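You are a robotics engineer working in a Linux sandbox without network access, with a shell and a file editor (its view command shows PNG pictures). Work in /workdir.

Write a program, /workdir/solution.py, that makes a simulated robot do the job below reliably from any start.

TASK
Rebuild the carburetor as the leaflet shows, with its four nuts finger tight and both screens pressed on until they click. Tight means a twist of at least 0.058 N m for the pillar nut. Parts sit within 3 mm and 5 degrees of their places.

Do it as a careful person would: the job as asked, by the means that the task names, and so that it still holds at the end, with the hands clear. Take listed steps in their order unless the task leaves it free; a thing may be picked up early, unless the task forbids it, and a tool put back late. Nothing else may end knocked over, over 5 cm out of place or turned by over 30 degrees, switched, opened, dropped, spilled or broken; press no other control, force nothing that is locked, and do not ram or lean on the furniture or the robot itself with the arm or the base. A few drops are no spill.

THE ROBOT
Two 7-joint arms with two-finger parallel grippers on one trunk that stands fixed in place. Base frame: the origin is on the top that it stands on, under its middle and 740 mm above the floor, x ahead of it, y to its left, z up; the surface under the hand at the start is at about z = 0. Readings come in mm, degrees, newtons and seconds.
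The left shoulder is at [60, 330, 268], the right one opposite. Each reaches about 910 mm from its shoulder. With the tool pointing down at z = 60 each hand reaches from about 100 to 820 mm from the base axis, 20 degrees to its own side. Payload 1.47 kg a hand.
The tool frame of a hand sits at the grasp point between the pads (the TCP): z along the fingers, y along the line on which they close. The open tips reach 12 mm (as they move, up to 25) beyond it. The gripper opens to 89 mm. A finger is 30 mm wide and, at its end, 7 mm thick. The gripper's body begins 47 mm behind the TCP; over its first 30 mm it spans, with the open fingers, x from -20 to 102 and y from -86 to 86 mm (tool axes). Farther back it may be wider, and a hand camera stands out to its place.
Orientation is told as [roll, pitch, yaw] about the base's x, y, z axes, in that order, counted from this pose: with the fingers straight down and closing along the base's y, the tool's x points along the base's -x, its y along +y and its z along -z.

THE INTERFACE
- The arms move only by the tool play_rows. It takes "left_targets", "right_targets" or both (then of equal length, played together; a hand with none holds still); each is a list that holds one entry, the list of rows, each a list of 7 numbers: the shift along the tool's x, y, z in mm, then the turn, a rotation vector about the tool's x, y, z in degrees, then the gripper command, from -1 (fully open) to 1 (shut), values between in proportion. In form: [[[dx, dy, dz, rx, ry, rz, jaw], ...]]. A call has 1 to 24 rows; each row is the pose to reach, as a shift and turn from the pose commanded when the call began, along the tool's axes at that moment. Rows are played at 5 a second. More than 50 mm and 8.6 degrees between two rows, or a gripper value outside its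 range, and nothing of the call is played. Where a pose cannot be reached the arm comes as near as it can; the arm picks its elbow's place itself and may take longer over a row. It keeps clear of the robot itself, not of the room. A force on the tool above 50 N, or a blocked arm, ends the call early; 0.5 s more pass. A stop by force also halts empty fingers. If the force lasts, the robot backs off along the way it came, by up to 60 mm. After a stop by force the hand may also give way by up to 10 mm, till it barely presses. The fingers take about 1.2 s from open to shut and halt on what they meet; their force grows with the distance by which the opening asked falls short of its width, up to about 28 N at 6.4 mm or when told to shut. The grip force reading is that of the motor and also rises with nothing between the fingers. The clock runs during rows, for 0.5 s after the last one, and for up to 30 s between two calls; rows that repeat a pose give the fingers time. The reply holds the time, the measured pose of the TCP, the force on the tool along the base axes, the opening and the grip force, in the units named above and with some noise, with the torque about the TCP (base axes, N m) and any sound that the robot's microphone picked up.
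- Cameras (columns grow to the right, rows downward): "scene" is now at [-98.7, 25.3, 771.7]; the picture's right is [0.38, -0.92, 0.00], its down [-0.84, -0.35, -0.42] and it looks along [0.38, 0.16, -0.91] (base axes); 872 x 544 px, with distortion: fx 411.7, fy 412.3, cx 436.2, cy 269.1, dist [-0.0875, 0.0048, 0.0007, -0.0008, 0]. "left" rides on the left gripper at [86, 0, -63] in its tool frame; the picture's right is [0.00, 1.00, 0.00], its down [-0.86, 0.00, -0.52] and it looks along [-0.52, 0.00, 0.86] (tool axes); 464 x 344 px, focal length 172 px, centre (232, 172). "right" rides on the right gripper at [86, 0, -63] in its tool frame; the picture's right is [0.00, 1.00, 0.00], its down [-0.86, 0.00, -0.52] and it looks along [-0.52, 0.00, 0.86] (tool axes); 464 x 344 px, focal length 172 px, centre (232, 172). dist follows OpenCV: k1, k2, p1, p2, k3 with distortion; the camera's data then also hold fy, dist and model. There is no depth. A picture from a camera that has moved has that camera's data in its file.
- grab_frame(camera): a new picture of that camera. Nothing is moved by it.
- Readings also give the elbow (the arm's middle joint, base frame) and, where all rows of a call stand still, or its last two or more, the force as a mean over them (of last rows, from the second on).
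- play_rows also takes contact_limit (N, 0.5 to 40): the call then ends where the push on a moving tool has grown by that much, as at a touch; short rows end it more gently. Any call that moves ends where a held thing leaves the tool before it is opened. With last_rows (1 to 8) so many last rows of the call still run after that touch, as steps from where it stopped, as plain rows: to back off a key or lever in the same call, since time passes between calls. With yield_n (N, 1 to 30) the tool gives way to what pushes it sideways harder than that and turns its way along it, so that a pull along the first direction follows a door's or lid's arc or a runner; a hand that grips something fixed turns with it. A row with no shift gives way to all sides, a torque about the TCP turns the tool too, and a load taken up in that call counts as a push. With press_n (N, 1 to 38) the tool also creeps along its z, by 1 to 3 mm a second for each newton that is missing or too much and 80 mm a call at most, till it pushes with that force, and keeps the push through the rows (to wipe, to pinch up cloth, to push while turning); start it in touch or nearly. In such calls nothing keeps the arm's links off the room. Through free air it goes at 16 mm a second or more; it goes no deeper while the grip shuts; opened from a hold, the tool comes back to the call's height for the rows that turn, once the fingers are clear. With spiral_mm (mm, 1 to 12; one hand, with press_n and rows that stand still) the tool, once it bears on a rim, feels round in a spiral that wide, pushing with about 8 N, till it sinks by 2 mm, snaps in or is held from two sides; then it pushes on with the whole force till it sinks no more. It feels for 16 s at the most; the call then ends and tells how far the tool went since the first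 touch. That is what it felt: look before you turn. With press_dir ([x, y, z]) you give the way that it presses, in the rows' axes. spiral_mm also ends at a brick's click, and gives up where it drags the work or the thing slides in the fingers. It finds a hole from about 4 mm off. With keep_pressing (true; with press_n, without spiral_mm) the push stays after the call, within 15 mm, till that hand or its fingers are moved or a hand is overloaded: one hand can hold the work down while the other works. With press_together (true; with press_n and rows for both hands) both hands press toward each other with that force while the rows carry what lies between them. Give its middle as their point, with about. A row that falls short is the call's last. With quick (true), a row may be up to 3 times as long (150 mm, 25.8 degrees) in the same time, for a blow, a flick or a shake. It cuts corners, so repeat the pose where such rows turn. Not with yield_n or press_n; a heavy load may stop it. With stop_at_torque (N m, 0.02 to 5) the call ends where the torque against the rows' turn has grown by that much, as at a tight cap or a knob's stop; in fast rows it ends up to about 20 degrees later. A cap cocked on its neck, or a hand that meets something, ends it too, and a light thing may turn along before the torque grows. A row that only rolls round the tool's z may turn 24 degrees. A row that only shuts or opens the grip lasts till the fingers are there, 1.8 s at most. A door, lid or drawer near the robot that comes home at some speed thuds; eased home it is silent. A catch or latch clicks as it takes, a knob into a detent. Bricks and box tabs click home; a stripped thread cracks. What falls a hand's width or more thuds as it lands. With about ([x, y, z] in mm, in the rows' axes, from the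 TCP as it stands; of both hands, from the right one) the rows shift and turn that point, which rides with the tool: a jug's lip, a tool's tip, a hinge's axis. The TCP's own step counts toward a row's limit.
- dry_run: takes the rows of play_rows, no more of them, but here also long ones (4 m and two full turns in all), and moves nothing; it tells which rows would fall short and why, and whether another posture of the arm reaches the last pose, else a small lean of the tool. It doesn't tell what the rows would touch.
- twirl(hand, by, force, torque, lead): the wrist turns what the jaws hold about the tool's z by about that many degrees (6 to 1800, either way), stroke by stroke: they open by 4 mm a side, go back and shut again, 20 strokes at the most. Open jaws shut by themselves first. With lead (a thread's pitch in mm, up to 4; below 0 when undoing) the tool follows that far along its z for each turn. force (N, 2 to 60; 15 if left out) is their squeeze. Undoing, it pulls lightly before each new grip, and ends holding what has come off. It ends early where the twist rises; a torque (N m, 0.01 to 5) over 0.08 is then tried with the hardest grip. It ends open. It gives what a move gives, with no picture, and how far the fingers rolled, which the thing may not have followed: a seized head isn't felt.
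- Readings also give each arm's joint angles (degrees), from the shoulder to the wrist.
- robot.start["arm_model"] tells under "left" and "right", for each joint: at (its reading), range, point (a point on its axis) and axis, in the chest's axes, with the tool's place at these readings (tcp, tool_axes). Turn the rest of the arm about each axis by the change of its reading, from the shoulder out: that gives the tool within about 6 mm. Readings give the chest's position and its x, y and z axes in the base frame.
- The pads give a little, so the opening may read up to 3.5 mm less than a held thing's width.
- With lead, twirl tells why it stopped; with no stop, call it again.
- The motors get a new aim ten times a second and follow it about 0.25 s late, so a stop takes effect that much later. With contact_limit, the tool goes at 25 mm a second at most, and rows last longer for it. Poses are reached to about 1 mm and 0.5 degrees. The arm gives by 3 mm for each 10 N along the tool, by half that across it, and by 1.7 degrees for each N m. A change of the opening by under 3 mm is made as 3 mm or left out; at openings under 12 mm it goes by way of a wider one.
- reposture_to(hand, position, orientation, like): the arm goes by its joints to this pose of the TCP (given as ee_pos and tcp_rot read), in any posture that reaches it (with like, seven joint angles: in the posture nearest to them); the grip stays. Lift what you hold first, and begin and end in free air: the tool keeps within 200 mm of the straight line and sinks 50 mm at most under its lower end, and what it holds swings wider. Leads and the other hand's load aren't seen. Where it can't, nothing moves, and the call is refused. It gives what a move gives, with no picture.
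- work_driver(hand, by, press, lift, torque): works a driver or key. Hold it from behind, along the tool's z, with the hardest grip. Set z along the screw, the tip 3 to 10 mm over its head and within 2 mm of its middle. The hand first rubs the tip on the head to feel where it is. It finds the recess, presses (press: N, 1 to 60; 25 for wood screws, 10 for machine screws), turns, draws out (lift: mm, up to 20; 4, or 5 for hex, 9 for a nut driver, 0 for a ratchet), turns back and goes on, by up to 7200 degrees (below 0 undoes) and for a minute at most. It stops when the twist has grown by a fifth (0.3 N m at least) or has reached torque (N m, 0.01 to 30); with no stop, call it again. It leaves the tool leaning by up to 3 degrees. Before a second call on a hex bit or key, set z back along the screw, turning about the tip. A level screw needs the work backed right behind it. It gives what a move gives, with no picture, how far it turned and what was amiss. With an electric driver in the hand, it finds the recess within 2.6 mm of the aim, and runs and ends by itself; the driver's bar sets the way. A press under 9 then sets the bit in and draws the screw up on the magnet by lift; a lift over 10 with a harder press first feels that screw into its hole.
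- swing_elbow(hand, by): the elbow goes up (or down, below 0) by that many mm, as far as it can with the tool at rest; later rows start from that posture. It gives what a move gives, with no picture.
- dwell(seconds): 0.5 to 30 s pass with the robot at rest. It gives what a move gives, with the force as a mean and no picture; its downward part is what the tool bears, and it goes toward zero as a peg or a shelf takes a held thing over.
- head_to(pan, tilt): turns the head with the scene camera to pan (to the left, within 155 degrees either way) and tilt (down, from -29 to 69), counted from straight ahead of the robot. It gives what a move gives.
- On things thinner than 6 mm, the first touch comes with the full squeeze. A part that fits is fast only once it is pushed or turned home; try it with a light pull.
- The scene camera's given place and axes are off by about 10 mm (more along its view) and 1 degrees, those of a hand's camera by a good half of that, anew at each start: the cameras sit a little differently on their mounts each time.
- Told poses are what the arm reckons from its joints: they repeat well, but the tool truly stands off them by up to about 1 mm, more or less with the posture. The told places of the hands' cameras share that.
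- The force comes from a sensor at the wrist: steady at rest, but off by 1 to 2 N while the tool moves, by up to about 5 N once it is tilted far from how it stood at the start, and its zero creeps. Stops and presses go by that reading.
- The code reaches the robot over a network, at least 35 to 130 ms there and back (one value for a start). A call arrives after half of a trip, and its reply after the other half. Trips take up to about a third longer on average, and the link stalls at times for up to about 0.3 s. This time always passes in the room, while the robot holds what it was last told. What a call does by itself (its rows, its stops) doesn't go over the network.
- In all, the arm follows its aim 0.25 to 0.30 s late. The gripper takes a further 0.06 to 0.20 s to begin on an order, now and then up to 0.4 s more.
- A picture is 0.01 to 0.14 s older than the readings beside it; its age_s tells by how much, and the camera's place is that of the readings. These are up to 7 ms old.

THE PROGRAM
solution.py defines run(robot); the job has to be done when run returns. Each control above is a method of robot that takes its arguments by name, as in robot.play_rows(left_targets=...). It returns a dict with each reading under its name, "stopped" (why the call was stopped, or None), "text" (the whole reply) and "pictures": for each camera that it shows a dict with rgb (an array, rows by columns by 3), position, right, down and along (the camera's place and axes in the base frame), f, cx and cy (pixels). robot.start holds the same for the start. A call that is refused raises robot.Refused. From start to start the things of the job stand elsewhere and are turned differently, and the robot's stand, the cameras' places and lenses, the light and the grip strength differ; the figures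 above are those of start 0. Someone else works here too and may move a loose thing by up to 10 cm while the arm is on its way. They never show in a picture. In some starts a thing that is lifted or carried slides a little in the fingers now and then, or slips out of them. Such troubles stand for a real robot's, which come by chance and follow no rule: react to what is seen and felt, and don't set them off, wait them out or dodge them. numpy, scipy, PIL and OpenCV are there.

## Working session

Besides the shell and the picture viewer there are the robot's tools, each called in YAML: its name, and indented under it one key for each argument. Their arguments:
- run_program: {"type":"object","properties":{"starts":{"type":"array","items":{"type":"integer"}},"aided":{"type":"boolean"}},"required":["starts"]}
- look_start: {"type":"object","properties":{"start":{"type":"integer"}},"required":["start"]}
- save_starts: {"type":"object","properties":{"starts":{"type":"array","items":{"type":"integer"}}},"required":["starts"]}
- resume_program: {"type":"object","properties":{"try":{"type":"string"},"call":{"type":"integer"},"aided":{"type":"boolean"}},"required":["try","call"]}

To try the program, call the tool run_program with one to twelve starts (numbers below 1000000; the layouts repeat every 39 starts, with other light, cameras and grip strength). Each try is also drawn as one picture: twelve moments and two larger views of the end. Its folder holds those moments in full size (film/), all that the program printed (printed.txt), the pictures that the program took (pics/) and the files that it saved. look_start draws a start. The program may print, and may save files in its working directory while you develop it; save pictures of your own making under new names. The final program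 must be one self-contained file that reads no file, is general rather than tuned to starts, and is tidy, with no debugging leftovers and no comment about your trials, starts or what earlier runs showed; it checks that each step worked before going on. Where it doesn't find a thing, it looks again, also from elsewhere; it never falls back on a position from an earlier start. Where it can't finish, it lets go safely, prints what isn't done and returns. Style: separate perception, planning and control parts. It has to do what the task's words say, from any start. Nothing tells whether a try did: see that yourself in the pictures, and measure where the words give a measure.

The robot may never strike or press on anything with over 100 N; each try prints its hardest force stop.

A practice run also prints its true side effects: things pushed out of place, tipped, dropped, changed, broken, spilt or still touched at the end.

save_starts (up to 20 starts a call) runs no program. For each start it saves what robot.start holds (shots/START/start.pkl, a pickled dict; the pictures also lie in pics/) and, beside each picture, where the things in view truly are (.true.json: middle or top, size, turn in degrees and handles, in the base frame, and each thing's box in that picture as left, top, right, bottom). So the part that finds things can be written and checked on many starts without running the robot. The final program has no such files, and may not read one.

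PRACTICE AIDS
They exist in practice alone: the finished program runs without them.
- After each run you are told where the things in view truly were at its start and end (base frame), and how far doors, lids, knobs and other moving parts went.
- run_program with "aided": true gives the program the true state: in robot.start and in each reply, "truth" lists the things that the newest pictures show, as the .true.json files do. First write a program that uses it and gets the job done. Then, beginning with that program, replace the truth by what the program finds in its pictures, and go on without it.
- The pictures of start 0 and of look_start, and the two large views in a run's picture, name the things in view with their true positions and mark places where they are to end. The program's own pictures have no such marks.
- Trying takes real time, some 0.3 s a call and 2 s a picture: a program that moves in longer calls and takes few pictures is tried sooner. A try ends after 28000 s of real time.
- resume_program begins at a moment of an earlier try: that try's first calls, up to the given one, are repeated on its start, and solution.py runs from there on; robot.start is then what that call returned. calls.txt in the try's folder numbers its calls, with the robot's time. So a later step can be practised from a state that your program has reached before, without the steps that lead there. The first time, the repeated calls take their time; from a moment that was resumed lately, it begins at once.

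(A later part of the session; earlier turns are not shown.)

```bash
cd /workdir/dev; cat p5_arm.py p6_job.py
```

```text
# ======================================================================================
# Control
# ======================================================================================

ROW_SHIFT, ROW_TURN, ROWS_A_CALL = 48.0, 7.4, 24


class Setback(Exception):
    """A step did not work as it should."""


class Lost(Setback):
    """A part is no longer where it was thought to be."""

    def __init__(self, part, near, what):
        super().__init__(f"the {part.kind.name} {what}")
        self.part, self.near = part, np.array(near[:2])


@dataclass
class Load:
    """A part between the fingers."""
    part: Thing
    pose: np.ndarray      # in the tool frame
    width: float


class Arm:
    """One arm with its gripper and its camera."""

    def __init__(self, robot, side):
        self.robot, self.side = robot, side
        self.chain = Chain(robot.start["arm_model"][side], np.array(robot.start["chest position"], float))
        self.mount, self.white, self.load = CAMERA_MOUNT, np.zeros(3), None
        self.read(robot.start)
        self.jaw = 1 - 2 * min(self.gap / FULL_GAP, 1.0)

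    def read(self, reply, ordered=None):
        """Takes in a reply. The measured pose scatters round the commanded one, so that is only eased toward it."""
        reading = {name: np.array(reply[f"{self.side}_{name}"], float)
                   for name in ("ee_pos", "tcp_rot", "ft_force", "ft_torque", "finger_gap", "joint angles")}
        axes = Rotation.from_euler("xyz", reading["tcp_rot"], degrees=True).as_matrix()
        self.pose = pose_of(reading["ee_pos"], axes) @ HAND_DOWN
        on_track = ordered is not None and not reply["stopped"] and effort(ordered, self.pose, 3, 1.5) < 1
        self.commanded = between(ordered, self.pose, 0.3) if on_track else self.pose
        self.force, self.torque = reading["ft_force"], reading["ft_torque"]
        self.gap, self.posture = float(reading["finger_gap"]), reading["joint angles"]
        return reply

    def rows(self, poses):
        steps = [inverse(self.commanded) @ pose for pose in poses]
        return {f"{self.side}_targets": [[[*map(float, np.r_[step[:3, 3], rotation_vector(step)]), float(self.jaw)]
                                          for step in steps]]}

    def play(self, poses, **options):
        reply = self.read(self.robot.play_rows(**self.rows(poses), **options), poses[-1])
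        if self.load and (self.gap < self.load.width - 5 or "left the tool" in (reply["stopped"] or "")):
            part, self.load = self.load.part, None
            raise Lost(part, self.pose[:3, 3], "slipped out of the fingers")
        return reply

    def skin(self, gap=None):
        """Points all over the hand, at any opening up to the given one, and over what it holds."""
        skin = hand_skin(round(self.gap))
        if gap is not None:
            skin = np.vstack([skin, hand_skin(round(gap))])
        return np.vstack([skin, carry(self.load.pose, self.load.part.shape.bounds.skin(12))]) if self.load else skin

    def follow(self, corners, pace=1.0, gap=None, **options):
        """Moves through corner poses, easing in and out. Returns why it was stopped, if it was."""
        if gap is not None:
            self.jaw = 1 - 2 * min(gap / FULL_GAP, 1.0)
        corners = [self.commanded, *corners]
        marks = np.cumsum([0] + [effort(a, b, ROW_SHIFT * pace, ROW_TURN) + 1e-6 for a, b in zip(corners, corners[1:])])
        calls = int(np.ceil(marks[-1] / (ROWS_A_CALL - 4)))
        count = int(np.ceil(marks[-1] / calls)) + (3 if marks[-1] > 0.3 else 1)
        strides = np.minimum(np.minimum((np.arange(count) + 1) / 2, ((count - np.arange(count)) / 3) ** 2), 1)
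        for call in range(calls):
            at = marks[-1] * (call + np.cumsum(strides) / strides.sum()) / calls
            legs = np.clip(np.searchsorted(marks, at) - 1, 0, len(corners) - 2)
            poses = [between(corners[k], corners[k + 1], (s - marks[k]) / (marks[k + 1] - marks[k]))
                     for k, s in zip(legs, at)]
            if effort(self.commanded, poses[0], ROW_SHIFT, ROW_TURN) > 1:
                raise Setback(f"the {self.side} arm fell short on its way")
            stopped = self.play(poses, **options)["stopped"]
            if stopped:
                return stopped
        return None

    def move(self, *corners, within=3.0, **options):
        """Moves through free air to the last of some poses."""
        for way in (corners, corners[-1:]):
            stopped = self.follow(way, **options)
            if stopped:
                raise Setback(f"the {self.side} arm was stopped: {stopped}")
            if effort(self.pose, corners[-1], within, max(1.0, within / 2)) < 1:
                return
            if effort(self.pose, corners[-1], 40, 15) > 1:
                break
        if effort(self.pose, corners[-1], max(within, 3.0), 2.0) > 1:
            note("short", self.pose[:3, 3] - corners[-1][:3, 3], rotation_vector(self.pose @ inverse(corners[-1])), self.posture)
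            raise Setback(f"the {self.side} arm fell short of its aim")

    def rise(self, by, pace=0.4):
        self.move(raised(self.commanded, by), pace=pace)

    def set_gap(self, gap):
        self.jaw = 1 - 2 * np.clip(gap / FULL_GAP, 0, 1)
        self.play([self.commanded])

    def let_go(self, spare=9.0):
        width, self.load = self.load.width, None
        self.set_gap(width + spare)

    def feel(self, *corners, limit=4.0, pace=0.04):
        """Moves slowly through some poses. Returns whether a touch ended it."""
        return self.follow(corners, pace, contact_limit=limit) is not None

    def twirl(self, by, torque):
        """Turns a nut clockwise. Returns whether the twist rose to that torque."""
        self.load = None
        reply = self.read(self.robot.twirl(hand=self.side, by=by, force=15, torque=torque, lead=1.0))
        self.jaw = 1 - 2 * self.gap / FULL_GAP
        note("  twirl", reply["text"][reply["text"].find("fingers rolled"):].replace("\n", " | ")[:200])
        return "rose to the torque" in (reply["stopped"] or "")

    def reposture(self, pose, posture):
        angles = Rotation.from_matrix((pose @ HAND_DOWN)[:3, :3]).as_euler("xyz", degrees=True)
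        try:
            reply = self.robot.reposture_to(hand=self.side, position=pose[:3, 3].tolist(), orientation=angles.tolist(),
                                            like=posture.tolist())
        except self.robot.Refused:
            return False
        return not self.read(reply)["stopped"]

    def reaches(self, *poses):
        try:
            text = self.robot.dry_run(**self.rows(poses))["text"]
        except self.robot.Refused:
            return False
        if "every row is in reach" not in text:
            note("  dry run:", text.replace("\n", " | ")[:230])
        return "every row is in reach" in text

    def look(self, screens=()):
        picture = self.robot.grab_frame(camera=self.side)["pictures"][self.side]
        told = np.array([picture["right"], picture["down"], picture["along"]], float).T
        tool = pose_of(self.pose[:3, 3], Rotation.from_matrix(told @ CAMERA_MOUNT[:3, :3].T).as_matrix())
        view = View(picture, tool @ self.mount, tool, self.gap)
        view.white, view.screens = self.white, [*view.screens, *screens]
        return view


class Crew:
    """Moves the two arms about the room, one at a time, and looks for things with their cameras."""

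    def __init__(self, robot):
        self.robot, self.working = robot, None
        self.arms = [Arm(robot, side) for side in ("left", "right")]
        self.room = Room([arm.chain for arm in self.arms], self.find_body())
        self.hands = []

    def find_body(self):
        """The body's rough pose, from the first pictures or else from others of the head."""
        def spot(picture):
            axes = np.array([picture["right"], picture["down"], picture["along"]], float).T
            return spot_body(View(picture, pose_of(picture["position"], axes)))

        spots = [spot(picture) for picture in self.robot.start["pictures"].values()]
        for pan in (0, 35, -35, 70):
            if max(score for _, score in spots) > 0.75:
                break
            self.robot.head_to(pan=pan, tilt=60)
            spots.append(spot(self.robot.grab_frame(camera="scene")["pictures"]["scene"]))
        pose, score = max(spots, key=lambda spot: spot[1])
        if score < 0.55:
            raise Setback("the carburetor's body is nowhere to be seen")
        return shift(*pose[:2, 3], DECK) @ turn(z=heading(pose))

    def call(self, arm):
        """Makes room for an arm by parking the other one."""
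        if self.working is not arm:
            self.park(*[other for other in self.arms if other is not arm])
            self.working = arm

    def park(self, arm):
        """Swings an arm out to its own side."""
        bearing = 65 * np.sign(arm.chain.shoulder[1])
        yaw = bearing + np.clip(wrap(heading(arm.pose) - arm.chain.bearing(arm.pose)), -100, 100)
        pose = hand_at(*arm.chain.place(440, bearing, 320), yaw)
        posture, _ = self.room.best_posture(arm.chain, pose)
        arm.move(*plan_way(self.room, arm.chain, arm.pose, arm.posture, pose, posture, arm.skin()), within=30)

    def travel(self, arm, goal, posture, gap=None, within=3.0):
        self.call(arm)
        way = plan_way(self.room, arm.chain, arm.pose, arm.posture, goal, posture, arm.skin(gap), low=bool(arm.load))
        tight_start, tight_end = self.room.cramped(arm.chain, [arm.pose, goal], arm.skin(gap))
        if tight_start:
            arm.move(way[0], pace=0.3)
        arm.move(*way[:len(way) - tight_end], within=min(within, 2) if tight_end else within, gap=gap,
                 pace=0.6 if arm.load else 1.0)
        if tight_end and arm.feel(goal, pace=1.0):
            raise Setback(f"the {arm.side} hand met something on its way down")

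    def look(self, arm):
        return arm.look(self.room.screens())

    def look_from(self, arm, stops):
        views = []
        for pose, posture in in_short_order(stops, arm.pose, arm.posture):
            try:
                self.travel(arm, pose, posture, LOOKING_GAP, within=15)
            except Setback as setback:
                note("view failed", setback, pose[:3, 3], heading(pose), arm.pose[:3, 3], arm.posture)
            views.append(self.look(arm))
        return views

    def plan_views(self, cells, need):
        lens = View(self.robot.start["pictures"]["left"], np.eye(4))
        return plan_survey(self.room, [arm.chain for arm in self.hands], lens, cells, need)

    def survey(self):
        """Calibrates the hands' cameras on the body and finds all things round it."""
        room, views = self.room, []
        stops = {arm: plan_calibration(room, arm.chain) for arm in self.arms}
        self.hands = [arm for arm in self.arms if len(stops[arm]) >= 4]
        middle, reach = room.body.pose[:2, 3] + (30, 15), np.array([300, 410])
        tours = self.plan_views(room.bench_cells(middle, reach), 1.3)
        for arm in self.hands:
            close = self.look_from(arm, stops[arm])
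            arm.mount, room.body.pose, fit = calibrate(close, room.body.pose)
            arm.white[:] = deck_white(close, room.body.pose)
            note("calibrated", arm.side, len(close), fit, room.body.pose[:2, 3], heading(room.body.pose), len(tours[arm.chain]))
            views += close + self.look_from(arm, tours[arm.chain])
        room.leaflet = Thing(LEAFLET, find_leaflet(views, room.body.pose))
        room.things = take_stock(views, middle - reach - 30, middle + reach + 30, room.is_bench,
                                 {kind: kind.count for kind in LARGE_KINDS + SMALL_KINDS})
        note("found", len(room.things))

    def seek(self, kind, near):
        """Looks for one more part of a kind, in ever wider circles."""
        room, views = self.room, []
        for reach in (110, 260):
            tours = self.plan_views(room.bench_cells(near, reach), 1.1)
            for arm in sorted(self.hands, key=lambda arm: arm is not self.working):
                views += self.look_from(arm, tours[arm.chain])
            found = take_stock(views, near - reach - 40, near + reach + 40, room.is_bench, {kind: 1}, room.things)
            note("seek", kind.name, reach, len(views), [(t.pose[:2, 3], round(t.score, 2)) for t in found])
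            if found:
                room.things += found
                return
        raise Setback(f"a {kind.name} is nowhere to be seen")


class Fitter:
    """Takes the parts one by one and fits them to the body."""

    def __init__(self, crew):
        self.crew, self.room = crew, crew.room
        self.fitted, self.last_seen = {}, {}
        self.cover_offset = np.eye(4)

    def fit(self, seat):
        """Fills a seat, starting afresh after each setback."""
        for _ in range(7):
            try:
                if self.try_to_fit(seat):
                    return
            except Setback as setback:
                print(f"Setback: {setback}.")
                note("SETBACK", self.crew.working.pose[:3, 3], self.crew.working.gap)
                self.recover(setback)
        raise Setback(f"a {seat.kind.name} could not be fitted")

    def recover(self, setback):
        arm = self.crew.working
        if isinstance(setback, Lost):
            self.room.things = [thing for thing in self.room.things if thing is not setback.part]
            self.last_seen[setback.part.kind] = setback.near
        if arm.load:
            arm.follow([raised(arm.pose, 45)], pace=0.3)
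            self.put_aside(arm)
        else:
            arm.follow([arm.pose @ shift(z=-35)], pace=0.3)

    def try_to_fit(self, seat):
        """Fits a part, or else makes one ready for it. Returns whether the seat is filled."""
        kind, hold, room = seat.kind, HOLDS[seat.kind], self.room
        if sum(thing.kind is kind for thing in room.things) < kind.count:
            self.crew.seek(kind, self.last_seen.get(kind, room.body.pose[:2, 3]))
        parts = [thing for thing in room.things if thing.kind is kind and thing not in self.fitted.values()]
        end = seat.pose(room.body.pose, seat.let_go)
        goals = [(end @ turn(z=yaw), 0.0) for yaw in range(0, 360, kind.period if kind.period > 60 else 15)]
        transfers = [transfer for part in parts
                     for transfer in plan_transfers(room, self.arm_costs(), part, hold, grips_from_above(hold), goals)]
        transfer = self.first_workable([transfer for transfer in transfers if transfer.cost < 14])
        if not transfer:
            self.move_aside(parts[0])
            return False
        arm = self.pick(transfer)
        self.mount(arm, seat, transfer)
        return True

    def arm_costs(self):
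        return {arm.chain: 1.5 * (arm is not self.crew.working) for arm in self.crew.hands}

    def arm_of(self, transfer):
        return next(arm for arm in self.crew.arms if arm.chain is transfer.chain)

    def first_workable(self, transfers):
        """The best of some transfers that a dry run bears out, or None."""
        failed = []
        for transfer in sorted(transfers, key=lambda transfer: transfer.cost):
            arm, grasp, end = self.arm_of(transfer), transfer.part.pose @ transfer.grip, transfer.goal @ transfer.grip
            if any(arm is other and effort(bad, pose, 5, 20) < 1 for other, bad in failed for pose in (grasp, end)):
                continue
            self.crew.call(arm)
            skin, above = hand_skin(transfer.hold.width + SPARE_GAP), grasp @ shift(z=-40)
            there = thinned(plan_way(self.room, arm.chain, arm.pose, arm.posture, above, transfer.pick_posture, skin), 10)
            onward = thinned(plan_way(self.room, arm.chain, raised(grasp, 50), transfer.pick_posture, raised(end, 45),
                                      transfer.goal_posture, skin, low=True), 12)
            if arm.reaches(*there, grasp, *onward, end):
                note("PLAN", transfer.part.kind.name, transfer.part.pose[:2, 3].round(), arm.side, transfer.cost, "lean", round(lean(grasp)), "to", transfer.goal[:3, 3].round())
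                return transfer
            failed.append((arm, end if arm.reaches(*there, grasp) else grasp))
            if len(failed) >= 8:
                break
        return None

    def pick(self, transfer):
        """Takes a part, and returns the arm that holds it."""
        arm, part, hold = self.arm_of(transfer), transfer.part, transfer.hold
        inside = tip_reach(hold.width) - carry(inverse(transfer.grip), part.shape.bounds.skin(99))[:, 2].min()

        def before(distance):
            return part.pose @ transfer.grip @ shift(z=-distance)

        self.crew.travel(arm, before(inside + 14), transfer.pick_posture, hold.width + SPARE_GAP)
        pose = locate(self.crew.look(arm), part)
        if pose is None:
            raise Lost(part, part.pose[:3, 3], "isn't where it was")
        part.pose = pose
        arm.move(before(inside + 5), pace=0.3)
        if arm.feel(before(0), pace=0.08) and effort(arm.pose, before(0), 3, 90) > 1:
            raise Lost(part, part.pose[:3, 3], "is blocked, or has been moved")
        held = inverse(arm.pose) @ part.pose
        held[1, 3] = 0
        arm.set_gap(hold.width - hold.squeeze)
        note(" gripped", arm.gap, LOG["reply"][arm.side + "_gripper_force"], arm.force)
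        if not hold.width - 5.5 < arm.gap < hold.width + 2.5:
            arm.set_gap(hold.width + SPARE_GAP)
            raise Lost(part, part.pose[:3, 3], "didn't come between the fingers")
        self.room.things.remove(part)
        arm.load = Load(part, held, arm.gap)
        return arm

    def move_aside(self, part):
        """Takes a part from a cramped place to an open one."""
        transfer = self.first_workable(plan_move_aside(self.room, self.arm_costs(), part))
        if not transfer:
            raise Setback(f"the {part.kind.name} can't be reached")
        self.put_down(self.pick(transfer), transfer.goal, transfer.goal_posture)

    def put_aside(self, arm):
        """Stands what a hand holds on an open spot."""
        grip = inverse(arm.load.pose)
        goals = [(self.room.best_posture(arm.chain, spot @ turn(z=yaw) @ grip), cost, spot @ turn(z=yaw))
                 for spot, cost in free_spots(self.room, arm.load.part, arm.pose[:2, 3]) for yaw in range(0, 360, 45)]
        (posture, _), _, goal = min(goals, key=lambda goal: goal[0][1] + goal[1])
        self.put_down(arm, goal, posture)

    def put_down(self, arm, goal, posture):
        part, end = arm.load.part, goal @ inverse(arm.load.pose)
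        self.crew.travel(arm, raised(end, 12), posture)
        arm.feel(raised(end, -4), limit=3)
        part.pose = shift(*(arm.pose @ arm.load.pose)[:2, 3] - goal[:2, 3]) @ goal
        note(" put down", (arm.pose @ arm.load.pose)[:3, 3] - goal[:3, 3], arm.force)
        arm.let_go(SPARE_GAP)
        self.room.things.append(part)
        arm.move(arm.pose @ shift(z=-45), pace=0.4)

    def sight_body(self, view):
        """The body's pose as this hand sees it, by the cover once that is on."""
        covered = any(seat.kind is COVER for seat in self.fitted)
        shape, offset = (COVER.shape, self.cover_offset) if covered else (BODY, np.eye(4))
        pose = refine([view], shape, self.room.body.pose @ offset, (1.5, 1.5, 0.5, 0, 0, 0.3))
        note(" site", (pose @ inverse(offset))[:3, 3] - self.room.body.pose[:3, 3], support([view], shape, pose)[0])
        return pose @ inverse(offset)

    def mount(self, arm, seat, transfer):
        kind, part, body = seat.kind, arm.load.part, self.room.body.pose
        spin, load = inverse(seat.pose(body, seat.let_go)) @ transfer.goal, arm.load

        def aim(z, offset=np.eye(4)):
            return seat.pose(body, z) @ offset @ spin @ inverse(load.pose)

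        def height():
            return (inverse(body) @ arm.pose @ load.pose)[2, 3]

        def where():
            return (inverse(seat.pose(body, 0)) @ arm.pose @ load.pose)[:3, 3]

        self.crew.travel(arm, aim(seat.hover) @ shift(-95 * (kind is COVER)), transfer.goal_posture)
        view = self.crew.look(arm)
        seen, score = locate_in_hand(view, kind.shape, load.pose, kind.period > 60)
        note(" held", seen[:3, 3] - load.pose[:3, 3], rotation_vector(seen @ inverse(load.pose)), score, arm.gap)
        LOG["views"][-1].update(kind=kind.name, held=load.pose, role="hover")
        load.pose = seen
        view.screens.append((inverse(view.tool @ load.pose), part.shape.bounds))
        body = self.sight_body(view)
        arm.move(aim(seat.hover), pace=0.3)
        if arm.feel(aim(seat.enters + 4), pace=1.0):
            note(" early touch", where())
        for offset in FEELING_PATTERN:
            if offset is not FEELING_PATTERN[0]:
                clear = max(height() + 1, seat.enters + 2)
                arm.move(raised(arm.commanded, clear - height()), aim(clear, offset), pace=0.1)
            before = np.inf
            while before - 0.5 > height() > seat.deep_enough:
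                before = height()
                touched = arm.feel(raised(arm.commanded, seat.deepest - before), limit=6)
                note(" lowered", touched, offset[:2, 3], where(), arm.force)
            if height() <= seat.deep_enough or kind in (NUT, SCREEN):
                break
        else:
            raise Setback(f"the {kind.name} doesn't go in")
        if kind is NUT:
            self.screw_down(arm, seat, height())
        elif kind is SCREEN:
            self.press_on(arm, seat, aim)
        else:
            arm.let_go()
            if seat.let_go > seat.home:
                self.see_sunk(arm, load.width)
        arm.rise(42)
        view = self.crew.look(arm)
        LOG["views"][-1].update(kind=kind.name, seat=seat.pose(body, seat.home) @ spin, role="after")
        if kind is COVER:
            self.cover_offset = inverse(body) @ refine([view], COVER.shape, body, (1, 1, 0.2, 0, 0, 0.5))
            note(" cover offset", self.cover_offset[:3, 3], heading(self.cover_offset))
        part.pose = seat.pose(self.room.body.pose, seat.home) @ spin
        self.room.things.append(part)
        self.fitted[seat] = part

    def see_sunk(self, arm, width):
        """Makes sure that a part which was let go in its hole has sunk below the fingertips."""
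        low = arm.pose
        arm.set_gap(width - 5)
        note(" sunk?", width - arm.gap)
        if arm.gap < width - 3:
            return
        arm.set_gap(width + 9)
        arm.move(raised(low, 22), pace=0.3)
        arm.set_gap(width - 14)
        for twist in (5, -5, 0):
            if not arm.feel(raised(low, 1.2), limit=9):
                return
            arm.follow([raised(arm.pose, -1) @ turn(z=twist), raised(arm.pose, -1)], pace=0.1)
        raise Setback("a part is stuck in the mouth of its hole")

    def screw_down(self, arm, seat, start):
        top = arm.pose
        for call in range(1, 7):
            tight = arm.twirl(720, 0.1)
            note(" after twirl", arm.pose[:3, 3] - top[:3, 3], wrap(heading(arm.pose) - heading(top)), arm.gap)
            if tight:
                return
            arm.follow([raised(top, max(seat.home - start, -1.67 * call))])
        raise Setback("a pillar nut doesn't get tight")

    def press_on(self, arm, seat, aim):
        arm.let_go()
        arm.rise(22)
        self.crew.look(arm)
        arm.set_gap(46)
        arm.feel(raised(arm.commanded, -25), limit=3)
        note(" touched", arm.pose[2, 3] + 0 - tip_reach(arm.gap) - DECK)
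        for force in (10, 18, 28):
            arm.feel(raised(arm.commanded, -14), limit=force, pace=0.02)
            reply = LOG["reply"]
            note(" press", force, arm.pose[2, 3] + 0 - tip_reach(arm.gap) - DECK, arm.force, [l for l in reply["text"].split("\n") if "sound" in l or "click" in l])
            if "click" in reply["text"]:
                break


def run(robot):
    crew = Crew(robot)
    crew.survey()
    work(Fitter(crew))


def work(fitter):
    for seat in [seat for step in STEPS for seat in step][len(fitter.fitted):]:
        note("checkpoint", fitter)
        fitter.fit(seat)
```

```bash
cd /workdir/dev; cat hooks.py dv.py det.py evdet.py evplan.py fake.py sub.py; ls /workdir/runs | tail -50; ls /workdir/shots
```

```text
# ---- development hooks (not part of the final program) ----
import copyreg as _copyreg, pickle as _pickle, time as _time, traceback as _traceback
np.set_printoptions(precision=2, suppress=True, linewidth=170)
LOG = {"views": [], "calls": 0, "t": 0.0}


_print = print


def print(*a):
    _print(*a)
    note("PRINT", *a)


def _save_state(keep):

    class P(_pickle.Pickler):
        def persistent_id(self, o):
            if isinstance(o, Kind): return ("kind", o.name)
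            if isinstance(o, Seat): return ("seat", [s for st in STEPS for s in st].index(o))
            if isinstance(o, _Spy): return ("robot", 0)
            if isinstance(o, Shape):
                for k in LARGE_KINDS + SMALL_KINDS:
                    if o is k.shape: return ("shape", k.name)
            if isinstance(o, type) and o.__name__ in globals() and globals()[o.__name__] is o and o.__module__ == __name__: return ("class", o.__name__)
            return None

        def reducer_override(self, o):
            if type(o).__module__ == __name__ and not isinstance(o, type) and type(o).__name__ != "function":
                return _copyreg._reconstructor, (type(o), object, None), o.__dict__
            return NotImplemented
    with open(f"state_{LOG['calls']}.pkl", "wb") as out:
        P(out).dump(keep)


def resumed(robot, run, call):
    import glob
    kinds = {k.name: k for k in LARGE_KINDS + SMALL_KINDS}

    class U(_pickle.Unpickler):
        def persistent_load(self, i):
            return {"kind": lambda n: kinds[n], "shape": lambda n: kinds[n].shape, "robot": lambda n: robot, "seat": lambda n: [s for st in STEPS for s in st][n], "class": lambda n: globals()[n]}[i[0]](i[1])
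    f = U(open(f"/workdir/runs/{run}/state_{call}.pkl", "rb")).load()
    LOG["crew"], LOG["calls"] = f.crew, call
    for a in f.crew.arms:
        a.read(robot.start)
    return f


def note(*a):
    if a[0] == "checkpoint":
        return _save_state(a[1])
    if "spare" in a[0]:
        return
    with open("notes.txt", "a") as out:
        _print(f"[{LOG['calls']} {LOG['t']:.0f}s]", *[np.round(x, 2) if isinstance(x, (float, np.floating)) else x for x in a], file=out)


class _Spy:
    def __init__(self, robot):
        self._r, self.start, self.Refused = robot, robot.start, robot.Refused

    def __getattr__(self, name):
        def call(**k):
            LOG["calls"] += 1
            try:
                r = getattr(self._r, name)(**k)
            except self.Refused as e:
                LOG["calls"] -= 1
                note("REFUSED", name, str(e)[:200])
                raise
            LOG["t"] = r.get("t", LOG["t"])
            if name == "grab_frame":
                LOG["picture"] = r["pictures"][k["camera"]]
            LOG["reply"] = r
            if "passed its limit" in (r.get("stopped") or ""):
                note("FORCE STOP", name, r["stopped"][:110])
            return r
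        return call


_look = Arm.look


def _logged_look(self, screens=()):
    LOG["tag"] = __import__("sys")._getframe(2).f_code.co_name
    v = _look(self, screens)
    p = dict(LOG["picture"])
    p["rgb"] = cv2.imencode(".png", p["rgb"])[1]
    LOG["views"].append(dict(call=LOG["calls"], side=self.side, tool=v.tool, pose=self.pose, gap=self.gap, picture=p, posture=self.posture, mount=self.mount, tag=LOG.get("tag")))
    return v


Arm.look = _logged_look
_init = Crew.__init__


def _logged_init(self, robot):
    LOG["crew"] = self
    _init(self, robot)


Crew.__init__ = _logged_init
_run = run


def run(robot):
    t0 = _time.time()
    try:
        _run(_Spy(robot))
    except Exception:
        note('CRASH', _traceback.format_exc()[-1500:]); _print(_traceback.format_exc().strip().split("\n")[-1][-90:])
    finally:
        f = LOG.get("crew")
        out = dict(views=LOG["views"], start={k: v for k, v in robot.start.items() if k != "pictures"})
        if f is not None and hasattr(f, "room"):
            out.update(body=f.room.body.pose, mounts={a.side: a.mount for a in f.arms}, whites={a.side: a.white for a in f.arms}, leaflet=f.room.leaflet.pose)
        _pickle.dump(out, open("log.pkl", "wb"))
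        note("real", _time.time() - t0, "cpu", _time.process_time(), "wall", _time.strftime("%H:%M:%S"))
import sys,pickle,glob,json,os
os.environ.setdefault('OMP_NUM_THREADS','1')
for f in sorted(glob.glob('/workdir/dev/p[0-9]*.py')): exec(compile(open(f).read(),f,'exec'))
np.set_printoptions(precision=2,suppress=True,linewidth=170)
def told(c): return pose_of(c['position'],np.array([c['right'],c['down'],c['along']]).T)
M0={'right':[-3.75,-7.6,9.5,.48,.08,-.26],'left':[1.76,-3.57,.67,-.17,-.7,-.07]}
def oldview(l):
    tag,h,(p,R),c=l[:4]; Rt=told(c)[:3,:3]@CAMERA_MOUNT[:3,:3].T; tool=pose_of(p,Rt); m=M0[h]
    v=View(c,tool@shift(*m[:3])@CAMERA_MOUNT@turn(*m[3:]),tool,88.8); v.rgb=c['rgb']; return v
def rgb_of(v): return np.clip(np.exp(v.tone)-TONE_FLOOR,0,255).astype(np.uint8) if not hasattr(v,'rgb') else v.rgb
def crop(v,P,w,items=(),size=300,gamma=.75,label=None):
    u=v.project(np.array(P,float)); d=carry(inverse(v.camera),P)[2]; s=size/2/(w*v.focal[0]/max(d,10))
    M=np.array([[-s,0,size/2+s*u[0]],[0,-s,size/2+s*u[1]]])
    im=cv2.warpAffine(np.ascontiguousarray(rgb_of(v)),M,(size,size),flags=cv2.INTER_CUBIC); im=(255*(im/255.)**gamma).astype(np.uint8)
    for k,(sh,pose) in enumerate(items):
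        for q in v.outline(sh,pose)[1]: cv2.circle(im,tuple(((M[:,:2]@q+M[:,2])*8).astype(int)),7,[(0,255,0),(255,0,255),(0,255,255)][k%3],-1,cv2.LINE_AA,3)
    if label: cv2.putText(im,label,(2,13),0,.45,(255,255,0))
    return im
def sheet(ims,n=6,path='/tmp/m.png'):
    ims=list(ims)
    while len(ims)%n: ims.append(ims[0]*0)
    cv2.imwrite(path,np.vstack([np.hstack(ims[i:i+n]) for i in range(0,len(ims),n)])[:,:,::-1])
def load(run):
    L=pickle.load(open(glob.glob(f'/workdir/runs/{run}/log.pkl')[-1],'rb')); V=[]
    for e in L['views']:
        p=dict(e['picture']); p['rgb']=cv2.imdecode(p['rgb'],1)
        m=L['mounts'][e['side']] if 'mounts' in L else e['mount']
        v=View(p,e['tool']@m,e['tool'],e['gap']); v.rgb=p['rgb']; v.e=e; v.side=e['side']; v.call=e['call']; V.append(v)
    return L,V
def truth(s):
    T={}
    for c in ('scene','left','right'):
        for t in json.load(open(f'/workdir/shots/{s}/pics/000_{c}.true.json'))['things']: T[(t['name'],tuple(t['centre']))]=t
    return list(T.values())
def best(V,P,n):
    sc=[]
    for v in V:
        c=carry(inverse(v.camera),P); sc.append(v.shows(np.array([P],float),25)[0]*(c[2]>10)*(v.camera[2,3]-P[2])/c[2]**3*((v.camera[2,3]-P[2])/np.linalg.norm(c))**2)
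    return [V[i] for i in np.argsort(sc)[::-1][:n] if sc[i]>0]
exec(open('dv.py').read())
import time
NAME={'choke tube':CHOKE,'booster venturi':BOOSTER,'emulsion tube':EMULSION,'idle jet':JET,'fuel float':FLOAT,'pump spring':SPRING,'pump plunger':PLUNGER,'carburetor cover':COVER,'air trumpet':TRUMPET,'pillar nut':NUT,'gauze screen':SCREEN}
RUNS={s:f'009_start{s}' for s in (0,1,2,3,4,5,7,8,12,15,17,18)}; RUNS.update({s:f'008_start{s}' for s in (6,9,11)})
def prep(s):
    L,V=load(RUNS[s]); b=L['body']
    for v in V: v.screens+=[(inverse(b),Box((-52,-74,-118),(92,74,-2)))]+[(shift(-60,-y),Box((-45,-45,0),(45,45,300))) for y in (330,-330)]+[(np.eye(4),Box((-40,-25,0),(28,25,330)))]
    for side in ('left','right'):
        vs=[v for v in V if v.side==side]
        if vs:
            w=np.median(np.vstack([sample(v.tone,v.project(carry(b,[(38,0,0),(-35,0,0),(38,20,0),(-35,20,0),(45,-20,0)]))[None])[0] for v in vs[:4]]),axis=0)
            for v in vs: v.white=w
    return L,V,b
def region(b,pitch):
    ch=Chart(np.maximum(b[:2,3]+(-300,-420),(-30,-9999)),b[:2,3]+(370,450),pitch); Q=ch.points(0); P=carry(inverse(b),Q)
    ok=(P[...,1]>-405)&(P[...,1]<425)&~((np.abs(P[...,0]-20)<74)&(np.abs(P[...,1])<88))&~((P[...,0]>240)&(np.abs(P[...,1]+25)<190))&(P[...,0]<360)
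    for y in (330,-330,0): ok&=np.linalg.norm(Q[...,:2]-(60*(y!=0),y),axis=-1)>(72 if y else 58)
    return ch,ok
def note(*a): print(*[np.round(x,2) if isinstance(x,(float,np.floating)) else x for x in a])
def bench(b):
    def f(Q):
        P=carry(inverse(b),Q)
        ok=(P[...,1]>-405)&(P[...,1]<425)&~((np.abs(P[...,0]-18)<69)&(np.abs(P[...,1])<89))&~((P[...,0]>240)&(np.abs(P[...,1]+25)<190))&(P[...,0]<360)
        for y in (330,-330,0): ok&=np.linalg.norm(Q[...,:2]-(60*(y!=0),y),axis=-1)>(72 if y else 58)
        return ok
    return np.maximum(b[:2,3]+(-300,-420),(-30,-9999)),b[:2,3]+(370,450),f
exec(open('det.py').read())
ALL={}; SP=[]
def note(*a): SP.append((a[1],round(a[2],2),a[3].round().tolist()))
for s in (eval(sys.argv[1]) if len(sys.argv)>1 else RUNS):
    L,V,b=prep(s); t0=time.time(); SP.clear()
    F=take_stock(V,*bench(b),{k:k.count for k in LARGE_KINDS+SMALL_KINDS})
    bad=[]
    for t in truth(s):
        k=NAME.get(t['name'].replace('trumpet','air trumpet') if t['name']=='trumpet' else t['name']); 
        if k is None: continue
        d=[np.linalg.norm(carry(f.pose,(20*(k is COVER),0,0))[:2]-t['centre'][:2]) for f in F if f.kind is k]
        if min(d,default=99)>2.5: bad.append((k.name,t['centre'][:2],round(float(min(d,default=99)),1)))
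    miss={k.name:k.count-sum(f.kind is k for f in F) for k in LARGE_KINDS+SMALL_KINDS if sum(f.kind is k for f in F)<k.count}
    low={k.name:min(f.score for f in F if f.kind is k) for k in LARGE_KINDS+SMALL_KINDS if any(f.kind is k for f in F)}
    print(s,f'{time.time()-t0:.0f}s','BAD',bad,'MISS',miss,'weak',[(f.kind.name,round(float(f.score),2),f.pose[:2,3].round().tolist()) for f in F if f.score<(0.6 if f.kind in LARGE_KINDS else .38)],'rivals',[x for x in SP if x[1]>low[x[0]]-.1])
    pickle.dump((b,[(f.kind.name,f.pose,f.score) for f in F]),open(f'/tmp/stock{s}.pkl','wb'))
exec(open('det.py').read())
K={k.name:k for k in LARGE_KINDS+SMALL_KINDS}
def setup(s):
    st=pickle.load(open(f'/workdir/shots/{s}/start.pkl','rb'))
    C={h:Chain(st['arm_model'][h],np.array(st['chest position'])) for h in ('left','right')}
    b,F=pickle.load(open(f'/tmp/stock{s}.pkl','rb'))
    room=Room(list(C.values()),b); room.things=[Thing(K[n].shape,p,K[n]) for n,p,_ in F]
    room.leaflet=Thing(LEAFLET,b@shift(232,0,-118)@LEAFLET_LEAN)
    return room,C,b
# a stand-in robot with perfect motion and blank pictures, for checking plans offline
class Fake:
    class Refused(Exception): pass
    def __init__(s,n):
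        s.start=pickle.load(open(f'/workdir/shots/{n}/start.pkl','rb')); s.r=dict(s.start); s.t=0
        s.C={h:Chain(s.start['arm_model'][h],np.array(s.start['chest position'])) for h in ('left','right')}
    def pose(s,h): return pose_of(s.r[h+'_ee_pos'],Rotation.from_euler('xyz',s.r[h+'_tcp_rot'],degrees=True).as_matrix())@HAND_DOWN
    def put(s,h,P,like=None):
        s.r[h+'_ee_pos']=P[:3,3]; s.r[h+'_tcp_rot']=Rotation.from_matrix((P@HAND_DOWN)[:3,:3]).as_euler('xyz',degrees=True)
        Q=s.C[h].postures(P); q=np.array(s.r[h+'_joint angles'] if like is None else like)
        if not len(Q): print('  unreachable',h,P[:3,3]); return
        k=np.linalg.norm(Q-q,axis=1).argmin()
        if like is None and np.abs(Q[k]-q)[3:].max()>35: print('  jump',h,P[:3,3].round(),q.round(),Q[k].round())
        s.r[h+'_joint angles']=Q[k]
    def play_rows(s,**k):
        h='left' if 'left_targets' in k else 'right'; rows=k[h+'_targets'][0]; P0=s.pose(h); last=P0; assert len(rows)<=24
        for r in rows:
            P=P0@shift(*r[:3])@turn(*r[3:6]); assert effort(last,P,50,8.6)<=1,(effort(last,P,50,8.6),len(rows)); last=P; s.put(h,P)
        s.r[h+'_finger_gap']=44.4*(1-r[6]); s.t+=.2*len(rows)+.6; s.r['t']=s.t; return dict(s.r)
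    def grab_frame(s,camera):
        p=dict(s.start['pictures'][camera]); c=s.pose(camera)@CAMERA_MOUNT
        p.update(position=c[:3,3],right=c[:3,0],down=c[:3,1],along=c[:3,2]); return {'pictures':{camera:p}}
def sub(f,a,b):
    s=open(f).read(); assert s.count(a)==1,(f,a,s.count(a)); open(f,'w').write(s.replace(a,b))
def between(f,a,b,new):
    s=open(f).read(); i=s.index(a); j=s.index(b,i) if b else len(s); open(f,'w').write(s[:i]+new+s[j:])
002_start1
003_start0
004_start0
005_start0
006_start0
007_start0
008_start0
008_start11
008_start6
008_start9
009_start0
009_start1
009_start12
009_start15
009_start17
009_start18
009_start2
009_start3
009_start4
009_start5
009_start7
009_start8
010_start4
010_start6
011_start4
012_start4
013_start12
013_start2
013_start4
013_start8
014_start8
015_start0
015_start12
015_start2
015_start4
015_start7
015_start8
016_start4
017_start4
018_start4
019_start12
019_start15
019_start4
019_start7
0
1
10
11
12
13
14
15
16
17
18
19
2
3
4
5
6
7
8
9
```

View /workdir/start0/pics/000_scene.png

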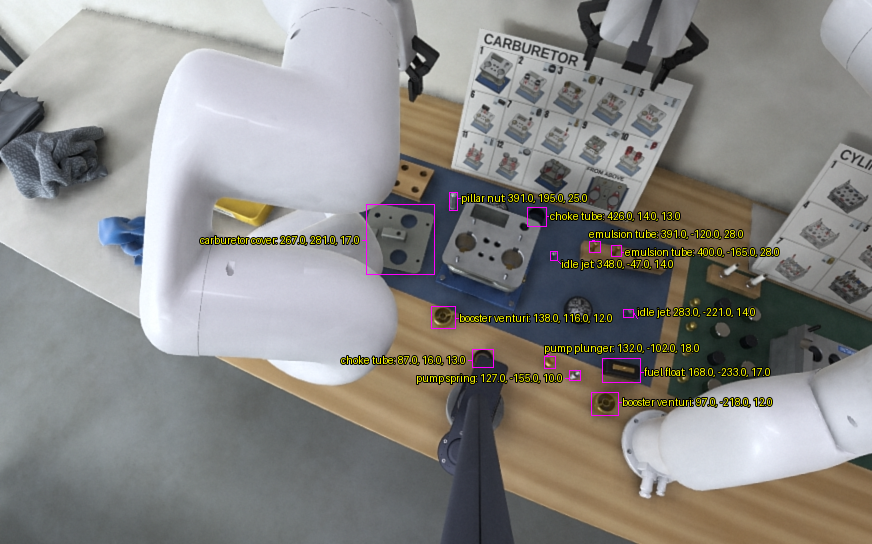

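```bash
cd /workdir; ls runs/019_start4 | head -30; cat runs/019_start4/notes.txt | tail -40; ls /tmp/*.py | head -40; cat runs/015_start4/notes.txt | tail -70
```

```text
calls.txt
film
film.png
known.pkl
log.pkl
notes.txt
pics
printed.txt
solution.py
[81 156s]  seen [-0.16 -1.06  0.  ] 0.0 0.58
[84 161s]  gripped 8.0 27.9 [ 0.5 -0.8  0.7]
[87 166s] dropped idle jet [ 445.5  -284.96  105.82]
[88 166s] PLAN pump plunger [ 480. -334.] right 0.95 lean 0 to [ 371. -285.   30.]
[90 169s]  seen [ 0.41 -1.3   0.  ] 0.0 0.68
[93 174s]  gripped 10.8 27.7 [ 0.3 -0.7  0.6]
[96 180s] dropped pump plunger [ 370.5  -284.96  116.39]
[97 180s] PLAN pump spring [ 279. -131.] right 0.32 lean 0 to [ 296. -160.   30.]
[100 189s]  seen [-1.39 -0.68  0.  ] 0.0 0.6
[103 194s]  gripped 15.2 27.6 [ 0.4 -0.7  0.6]
[106 200s] dropped pump spring [ 295.5  -159.96  100.51]
[107 200s]   dry run: right hand would fall short: row 22, 23, 24 (row 22: joint 2, 7 at its end (1 is at the shoulder); short by 14.0 mm and 105.0 degrees; another posture of the arm reaches the last pose)
[109 200s] PLAN float [ 323. -248.] right 4.27 lean 0 to [146. -60.  30.]
[112 206s]  seen [0.71 1.12 0.  ] -0.02 0.82
[115 211s]  gripped 28.0 27.9 [ 0.4 -0.8  1. ]
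[118 219s] dropped float [145.5  -59.96 154.9 ]
[119 219s] PLAN choke tube [183. 100.] right 1.71 lean 0 to [171.  65.  30.]
[122 228s]  seen [0.05 0.11 0.  ] 0.0 0.82
[125 234s]  gripped 36.8 28.7 [ 0.7 -0.5  0.5]
[128 239s] dropped choke tube [170.5   65.04 152.43]
[129 239s] PLAN booster venturi [ 506. -261.] right 2.38 lean 0 to [ 321. -235.   30.]
[132 249s]  seen [ 0.08 -1.4   0.  ] -0.03 0.88
[135 254s]  gripped 36.8 28.2 [ 0.6 -0.6  0.8]
[136 255s] SETBACK the booster venturi slipped out of the fingers
[138 257s] PLAN idle jet [310. -96.] right 4.36 lean 0 to [ 321. -235.   30.]
[141 264s]  seen [-0.1  -1.04  0.  ] 0.0 0.36
[144 270s]  gripped 8.0 27.9 [ 0.5 -0.5  0.7]
[147 276s] dropped idle jet [ 320.5  -234.96  105.82]
[149 281s] PLAN trumpet [385. 423.] left 1.59 lean 0 to [396. 415.  30.]
[153 291s]  seen [-0.2  -0.11  0.  ] 0.0 0.84
[156 296s]  gripped 49.6 26.9 [-0.3 -0.1  2.8]
[159 302s] dropped trumpet [395.5  415.04 160.46]
[160 302s]   dry run: left hand would fall short: row 6, 7, 8, 9, 10 (row 6: joint 7 at its end (1 is at the shoulder); short by 11.0 mm and 95.0 degrees; another posture of the arm reaches the last pose)
[161 302s]   dry run: left hand would fall short: row 6, 7, 8, 9, 10 (row 6: joint 7 at its end (1 is at the shoulder); short by 11.0 mm and 95.0 degrees; another posture of the arm reaches the last pose)
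[162 302s] PLAN screen [491. 130.] left 2.65 lean 0 to [496. 390.  30.]
[164 307s]  seen [0.19 0.6  0.  ] 0.0 0.76
[167 312s]  gripped 52.4 2.1 [-0.2  0.1  0.9]
[170 320s] dropped screen [495.5  390.04 139.9 ]
[213 387s] lying [(('emulsion tube', (382.0, -225.0, 5.0)), 89), (('idle jet', (311.0, -246.0, 4.0)), 89), (('idle jet', (452.0, -287.0, 4.0)), 89), (('pump spring', (243.0, -169.0, 8.0)), 90), (('air trumpet', (389.0, 432.0, 25.0)), 91)]
[235 429s] real 526.11 cpu 55.25 wall 04:43:26
/tmp/a.py
/tmp/b.py
/tmp/sub.py
/tmp/x.py
/tmp/x1.py
/tmp/x2.py
[348 598s]  gripped 48.0 26.9 [-0.3  0.1  0.1]
[352 607s]  held [-0.19  0.16 -0.23] [-0.    0.08 -1.55] 0.84 48.0
[352 607s]  site [0.33 0.19 0.06] 0.64
[357 614s]  lowered False [0. 0.] [0.25 0.08 4.18] [ 0.7 -2.5  0. ]
[361 617s] PLAN pillar nut [184. 363.] left 1.74 lean 28 to [346. 365.   0.]
[364 624s]  seen [0.28 0.45 0.  ] 0.7 0.54
[367 629s]  gripped 12.0 28.7 [0.  0.1 0.4]
[371 639s]  put down [-0.17 -0.16 -0.33] [0.4 0.1 0.5]
[374 642s] PLAN pillar nut [345. 365.] left 1.06 lean 0 to [348.  70. 129.]
[376 645s]  seen [-1.6   1.04  0.  ] -1.8 0.73
[379 650s]  gripped 12.0 27.8 [0.  0.4 0.2]
[383 658s]  held [-0.17 -0.03 -0.01] [-0.   -0.01 -0.  ] 0.46 12.0
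[383 658s]  site [0.85 0.52 0.47] 0.53
[388 665s]  lowered True [0. 0.] [-0.79  0.04 15.84] [-0.6 -0.3  0.6]
[389 666s]  lowered True [0. 0.] [-0.79  0.04 15.84] [-0.5 -0.1  0.5]
[390 707s]   twirl fingers rolled: 720.0 | strokes: 5
[393 757s]   twirl fingers rolled: 720.0 | strokes: 5
[396 806s]   twirl fingers rolled: 720.0 | strokes: 5
[398 811s] PRINT Setback: the left arm fell short of its aim.
[398 811s] SETBACK [345.9  69.5 189.7] 18.8
[413 846s] seek pillar nut 110 6 [(array([425.33,  52.89]), np.float64(0.54))]
[414 846s]   dry run: right hand would fall short: row 21, 22, 23 (row 21: joint 7 at its end (1 is at the shoulder); short by 5.0 mm and 93.0 degrees; another posture of the arm reaches the last pose)
[416 846s]   dry run: right hand would fall short: row 21, 22, 23 (row 21: joint 7 at its end (1 is at the shoulder); short by 5.0 mm and 92.0 degrees; another posture of the arm reaches the last pose)
[418 846s]   dry run: right hand would fall short: row 13, 14, 15, 16, 17, 18, 19, 20, 21, 22 (row 13: joint 7 at its end (1 is at the shoulder); short by 11.0 mm and 97.0 degrees; another posture of the arm reaches the last pose)
[420 846s]   dry run: right hand would fall short: row 14, 15, 16, 17, 18, 19, 20, 21, 22, 23 (row 14: joint 7 at its end (1 is at the shoulder); short by 5.0 mm and 89.0 degrees; another posture of the arm reaches the last pose)
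[422 846s] PLAN pillar nut [426.  53.] right 3.75 lean 15 to [371. 215.   0.]
[425 862s]  seen [-0.18 -1.22  0.  ] -1.61 0.74
[428 866s]  gripped 12.0 27.8 [ 0.3 -0.3  0.5]
[432 878s]  put down [-0.14  0.7  -0.02] [ 0.5 -0.3  1. ]
[435 881s] PLAN pillar nut [370. 216.] right 1.11 lean 0 to [348.  70. 129.]
[437 885s]  seen [0.19 0.03 0.  ] -1.76 0.64
[441 890s]  gripped 12.0 28.5 [ 0.1 -0.3  0.3]
[444 897s] PRINT Setback: the right hand met something on its way down.
[444 897s] SETBACK [348.2  70.4 235.4] 12.0
[449 911s]  put down [ 0.41 -0.33 -0.4 ] [ 0.3 -0.2  0.5]
[452 914s] PLAN pillar nut [346. 215.] right 1.11 lean 0 to [348.  70. 129.]
[454 916s]  seen [0.89 0.07 0.  ] -1.78 0.77
[457 921s]  gripped 12.0 27.5 [ 0.5 -0.4  0.5]
[460 928s] PRINT Setback: the right hand met something on its way down.
[460 928s] SETBACK [347.5  70.4 235.7] 12.0
[464 938s]  put down [0.61 0.04 1.  ] [0.5 0.  0.7]
[467 941s] PLAN pillar nut [346. 215.] right 1.11 lean 0 to [348.  70. 129.]
[469 943s]  seen [-0.65 -0.26  0.  ] -0.84 0.77
[473 949s]  gripped 12.0 27.6 [ 0.4 -0.1  0.2]
[476 955s] PRINT Setback: the right hand met something on its way down.
[476 955s] SETBACK [348.3  70.  235.4] 12.0
[481 972s]  put down [-0.07  0.26  0.4 ] [0.4 0.1 0.9]
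[484 975s]   dry run: right hand would fall short: row 8, 9, 10, 11, 12, 13, 14, 15, 16, 17, 18, 19, 20, 21 (row 8: the arm would meet the robot's body; short by 0.0 mm and 79.0 degrees; another posture of the arm reaches the last pose)
[485 975s]   dry run: right hand would fall short: row 8, 9, 10, 11 (row 8: the arm would meet the robot's body; short by 0.0 mm and 79.0 degrees; another posture of the arm reaches the last pose)
[486 975s] PLAN pillar nut [345. 215.] right 1.05 lean 0 to [348.  70. 129.]
[488 979s]  seen [ 0.47 -0.65  0.  ] 0.49 0.66
[491 983s]  gripped 12.0 28.2 [0.3 0.  0.5]
[494 990s] PRINT Setback: the right hand met something on its way down.
[494 990s] SETBACK [348.8  69.3 235.3] 12.0
[498 1000s]  put down [-0.35  0.32 -0.  ] [-0.1 -0.2  0.7]
[500 1004s] CRASH Traceback (most recent call last):
  File "solution.py", line 1826, in run
    _run(_Spy(robot))
    ~~~~^^^^^^^^^^^^^
  File "solution.py", line 1708, in run
    work(Fitter(crew))
    ~~~~^^^^^^^^^^^^^^
  File "solution.py", line 1714, in work
    fitter.fit(seat)
    ~~~~~~~~~~^^^^^^
  File "solution.py", line 1497, in fit
    raise Setback(f"a {seat.kind.name} could not be fitted")
<run_path>.Setback: a pillar nut could not be fitted

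[500 1004s] real 1487.26 cpu 79.1 wall 03:53:17
```

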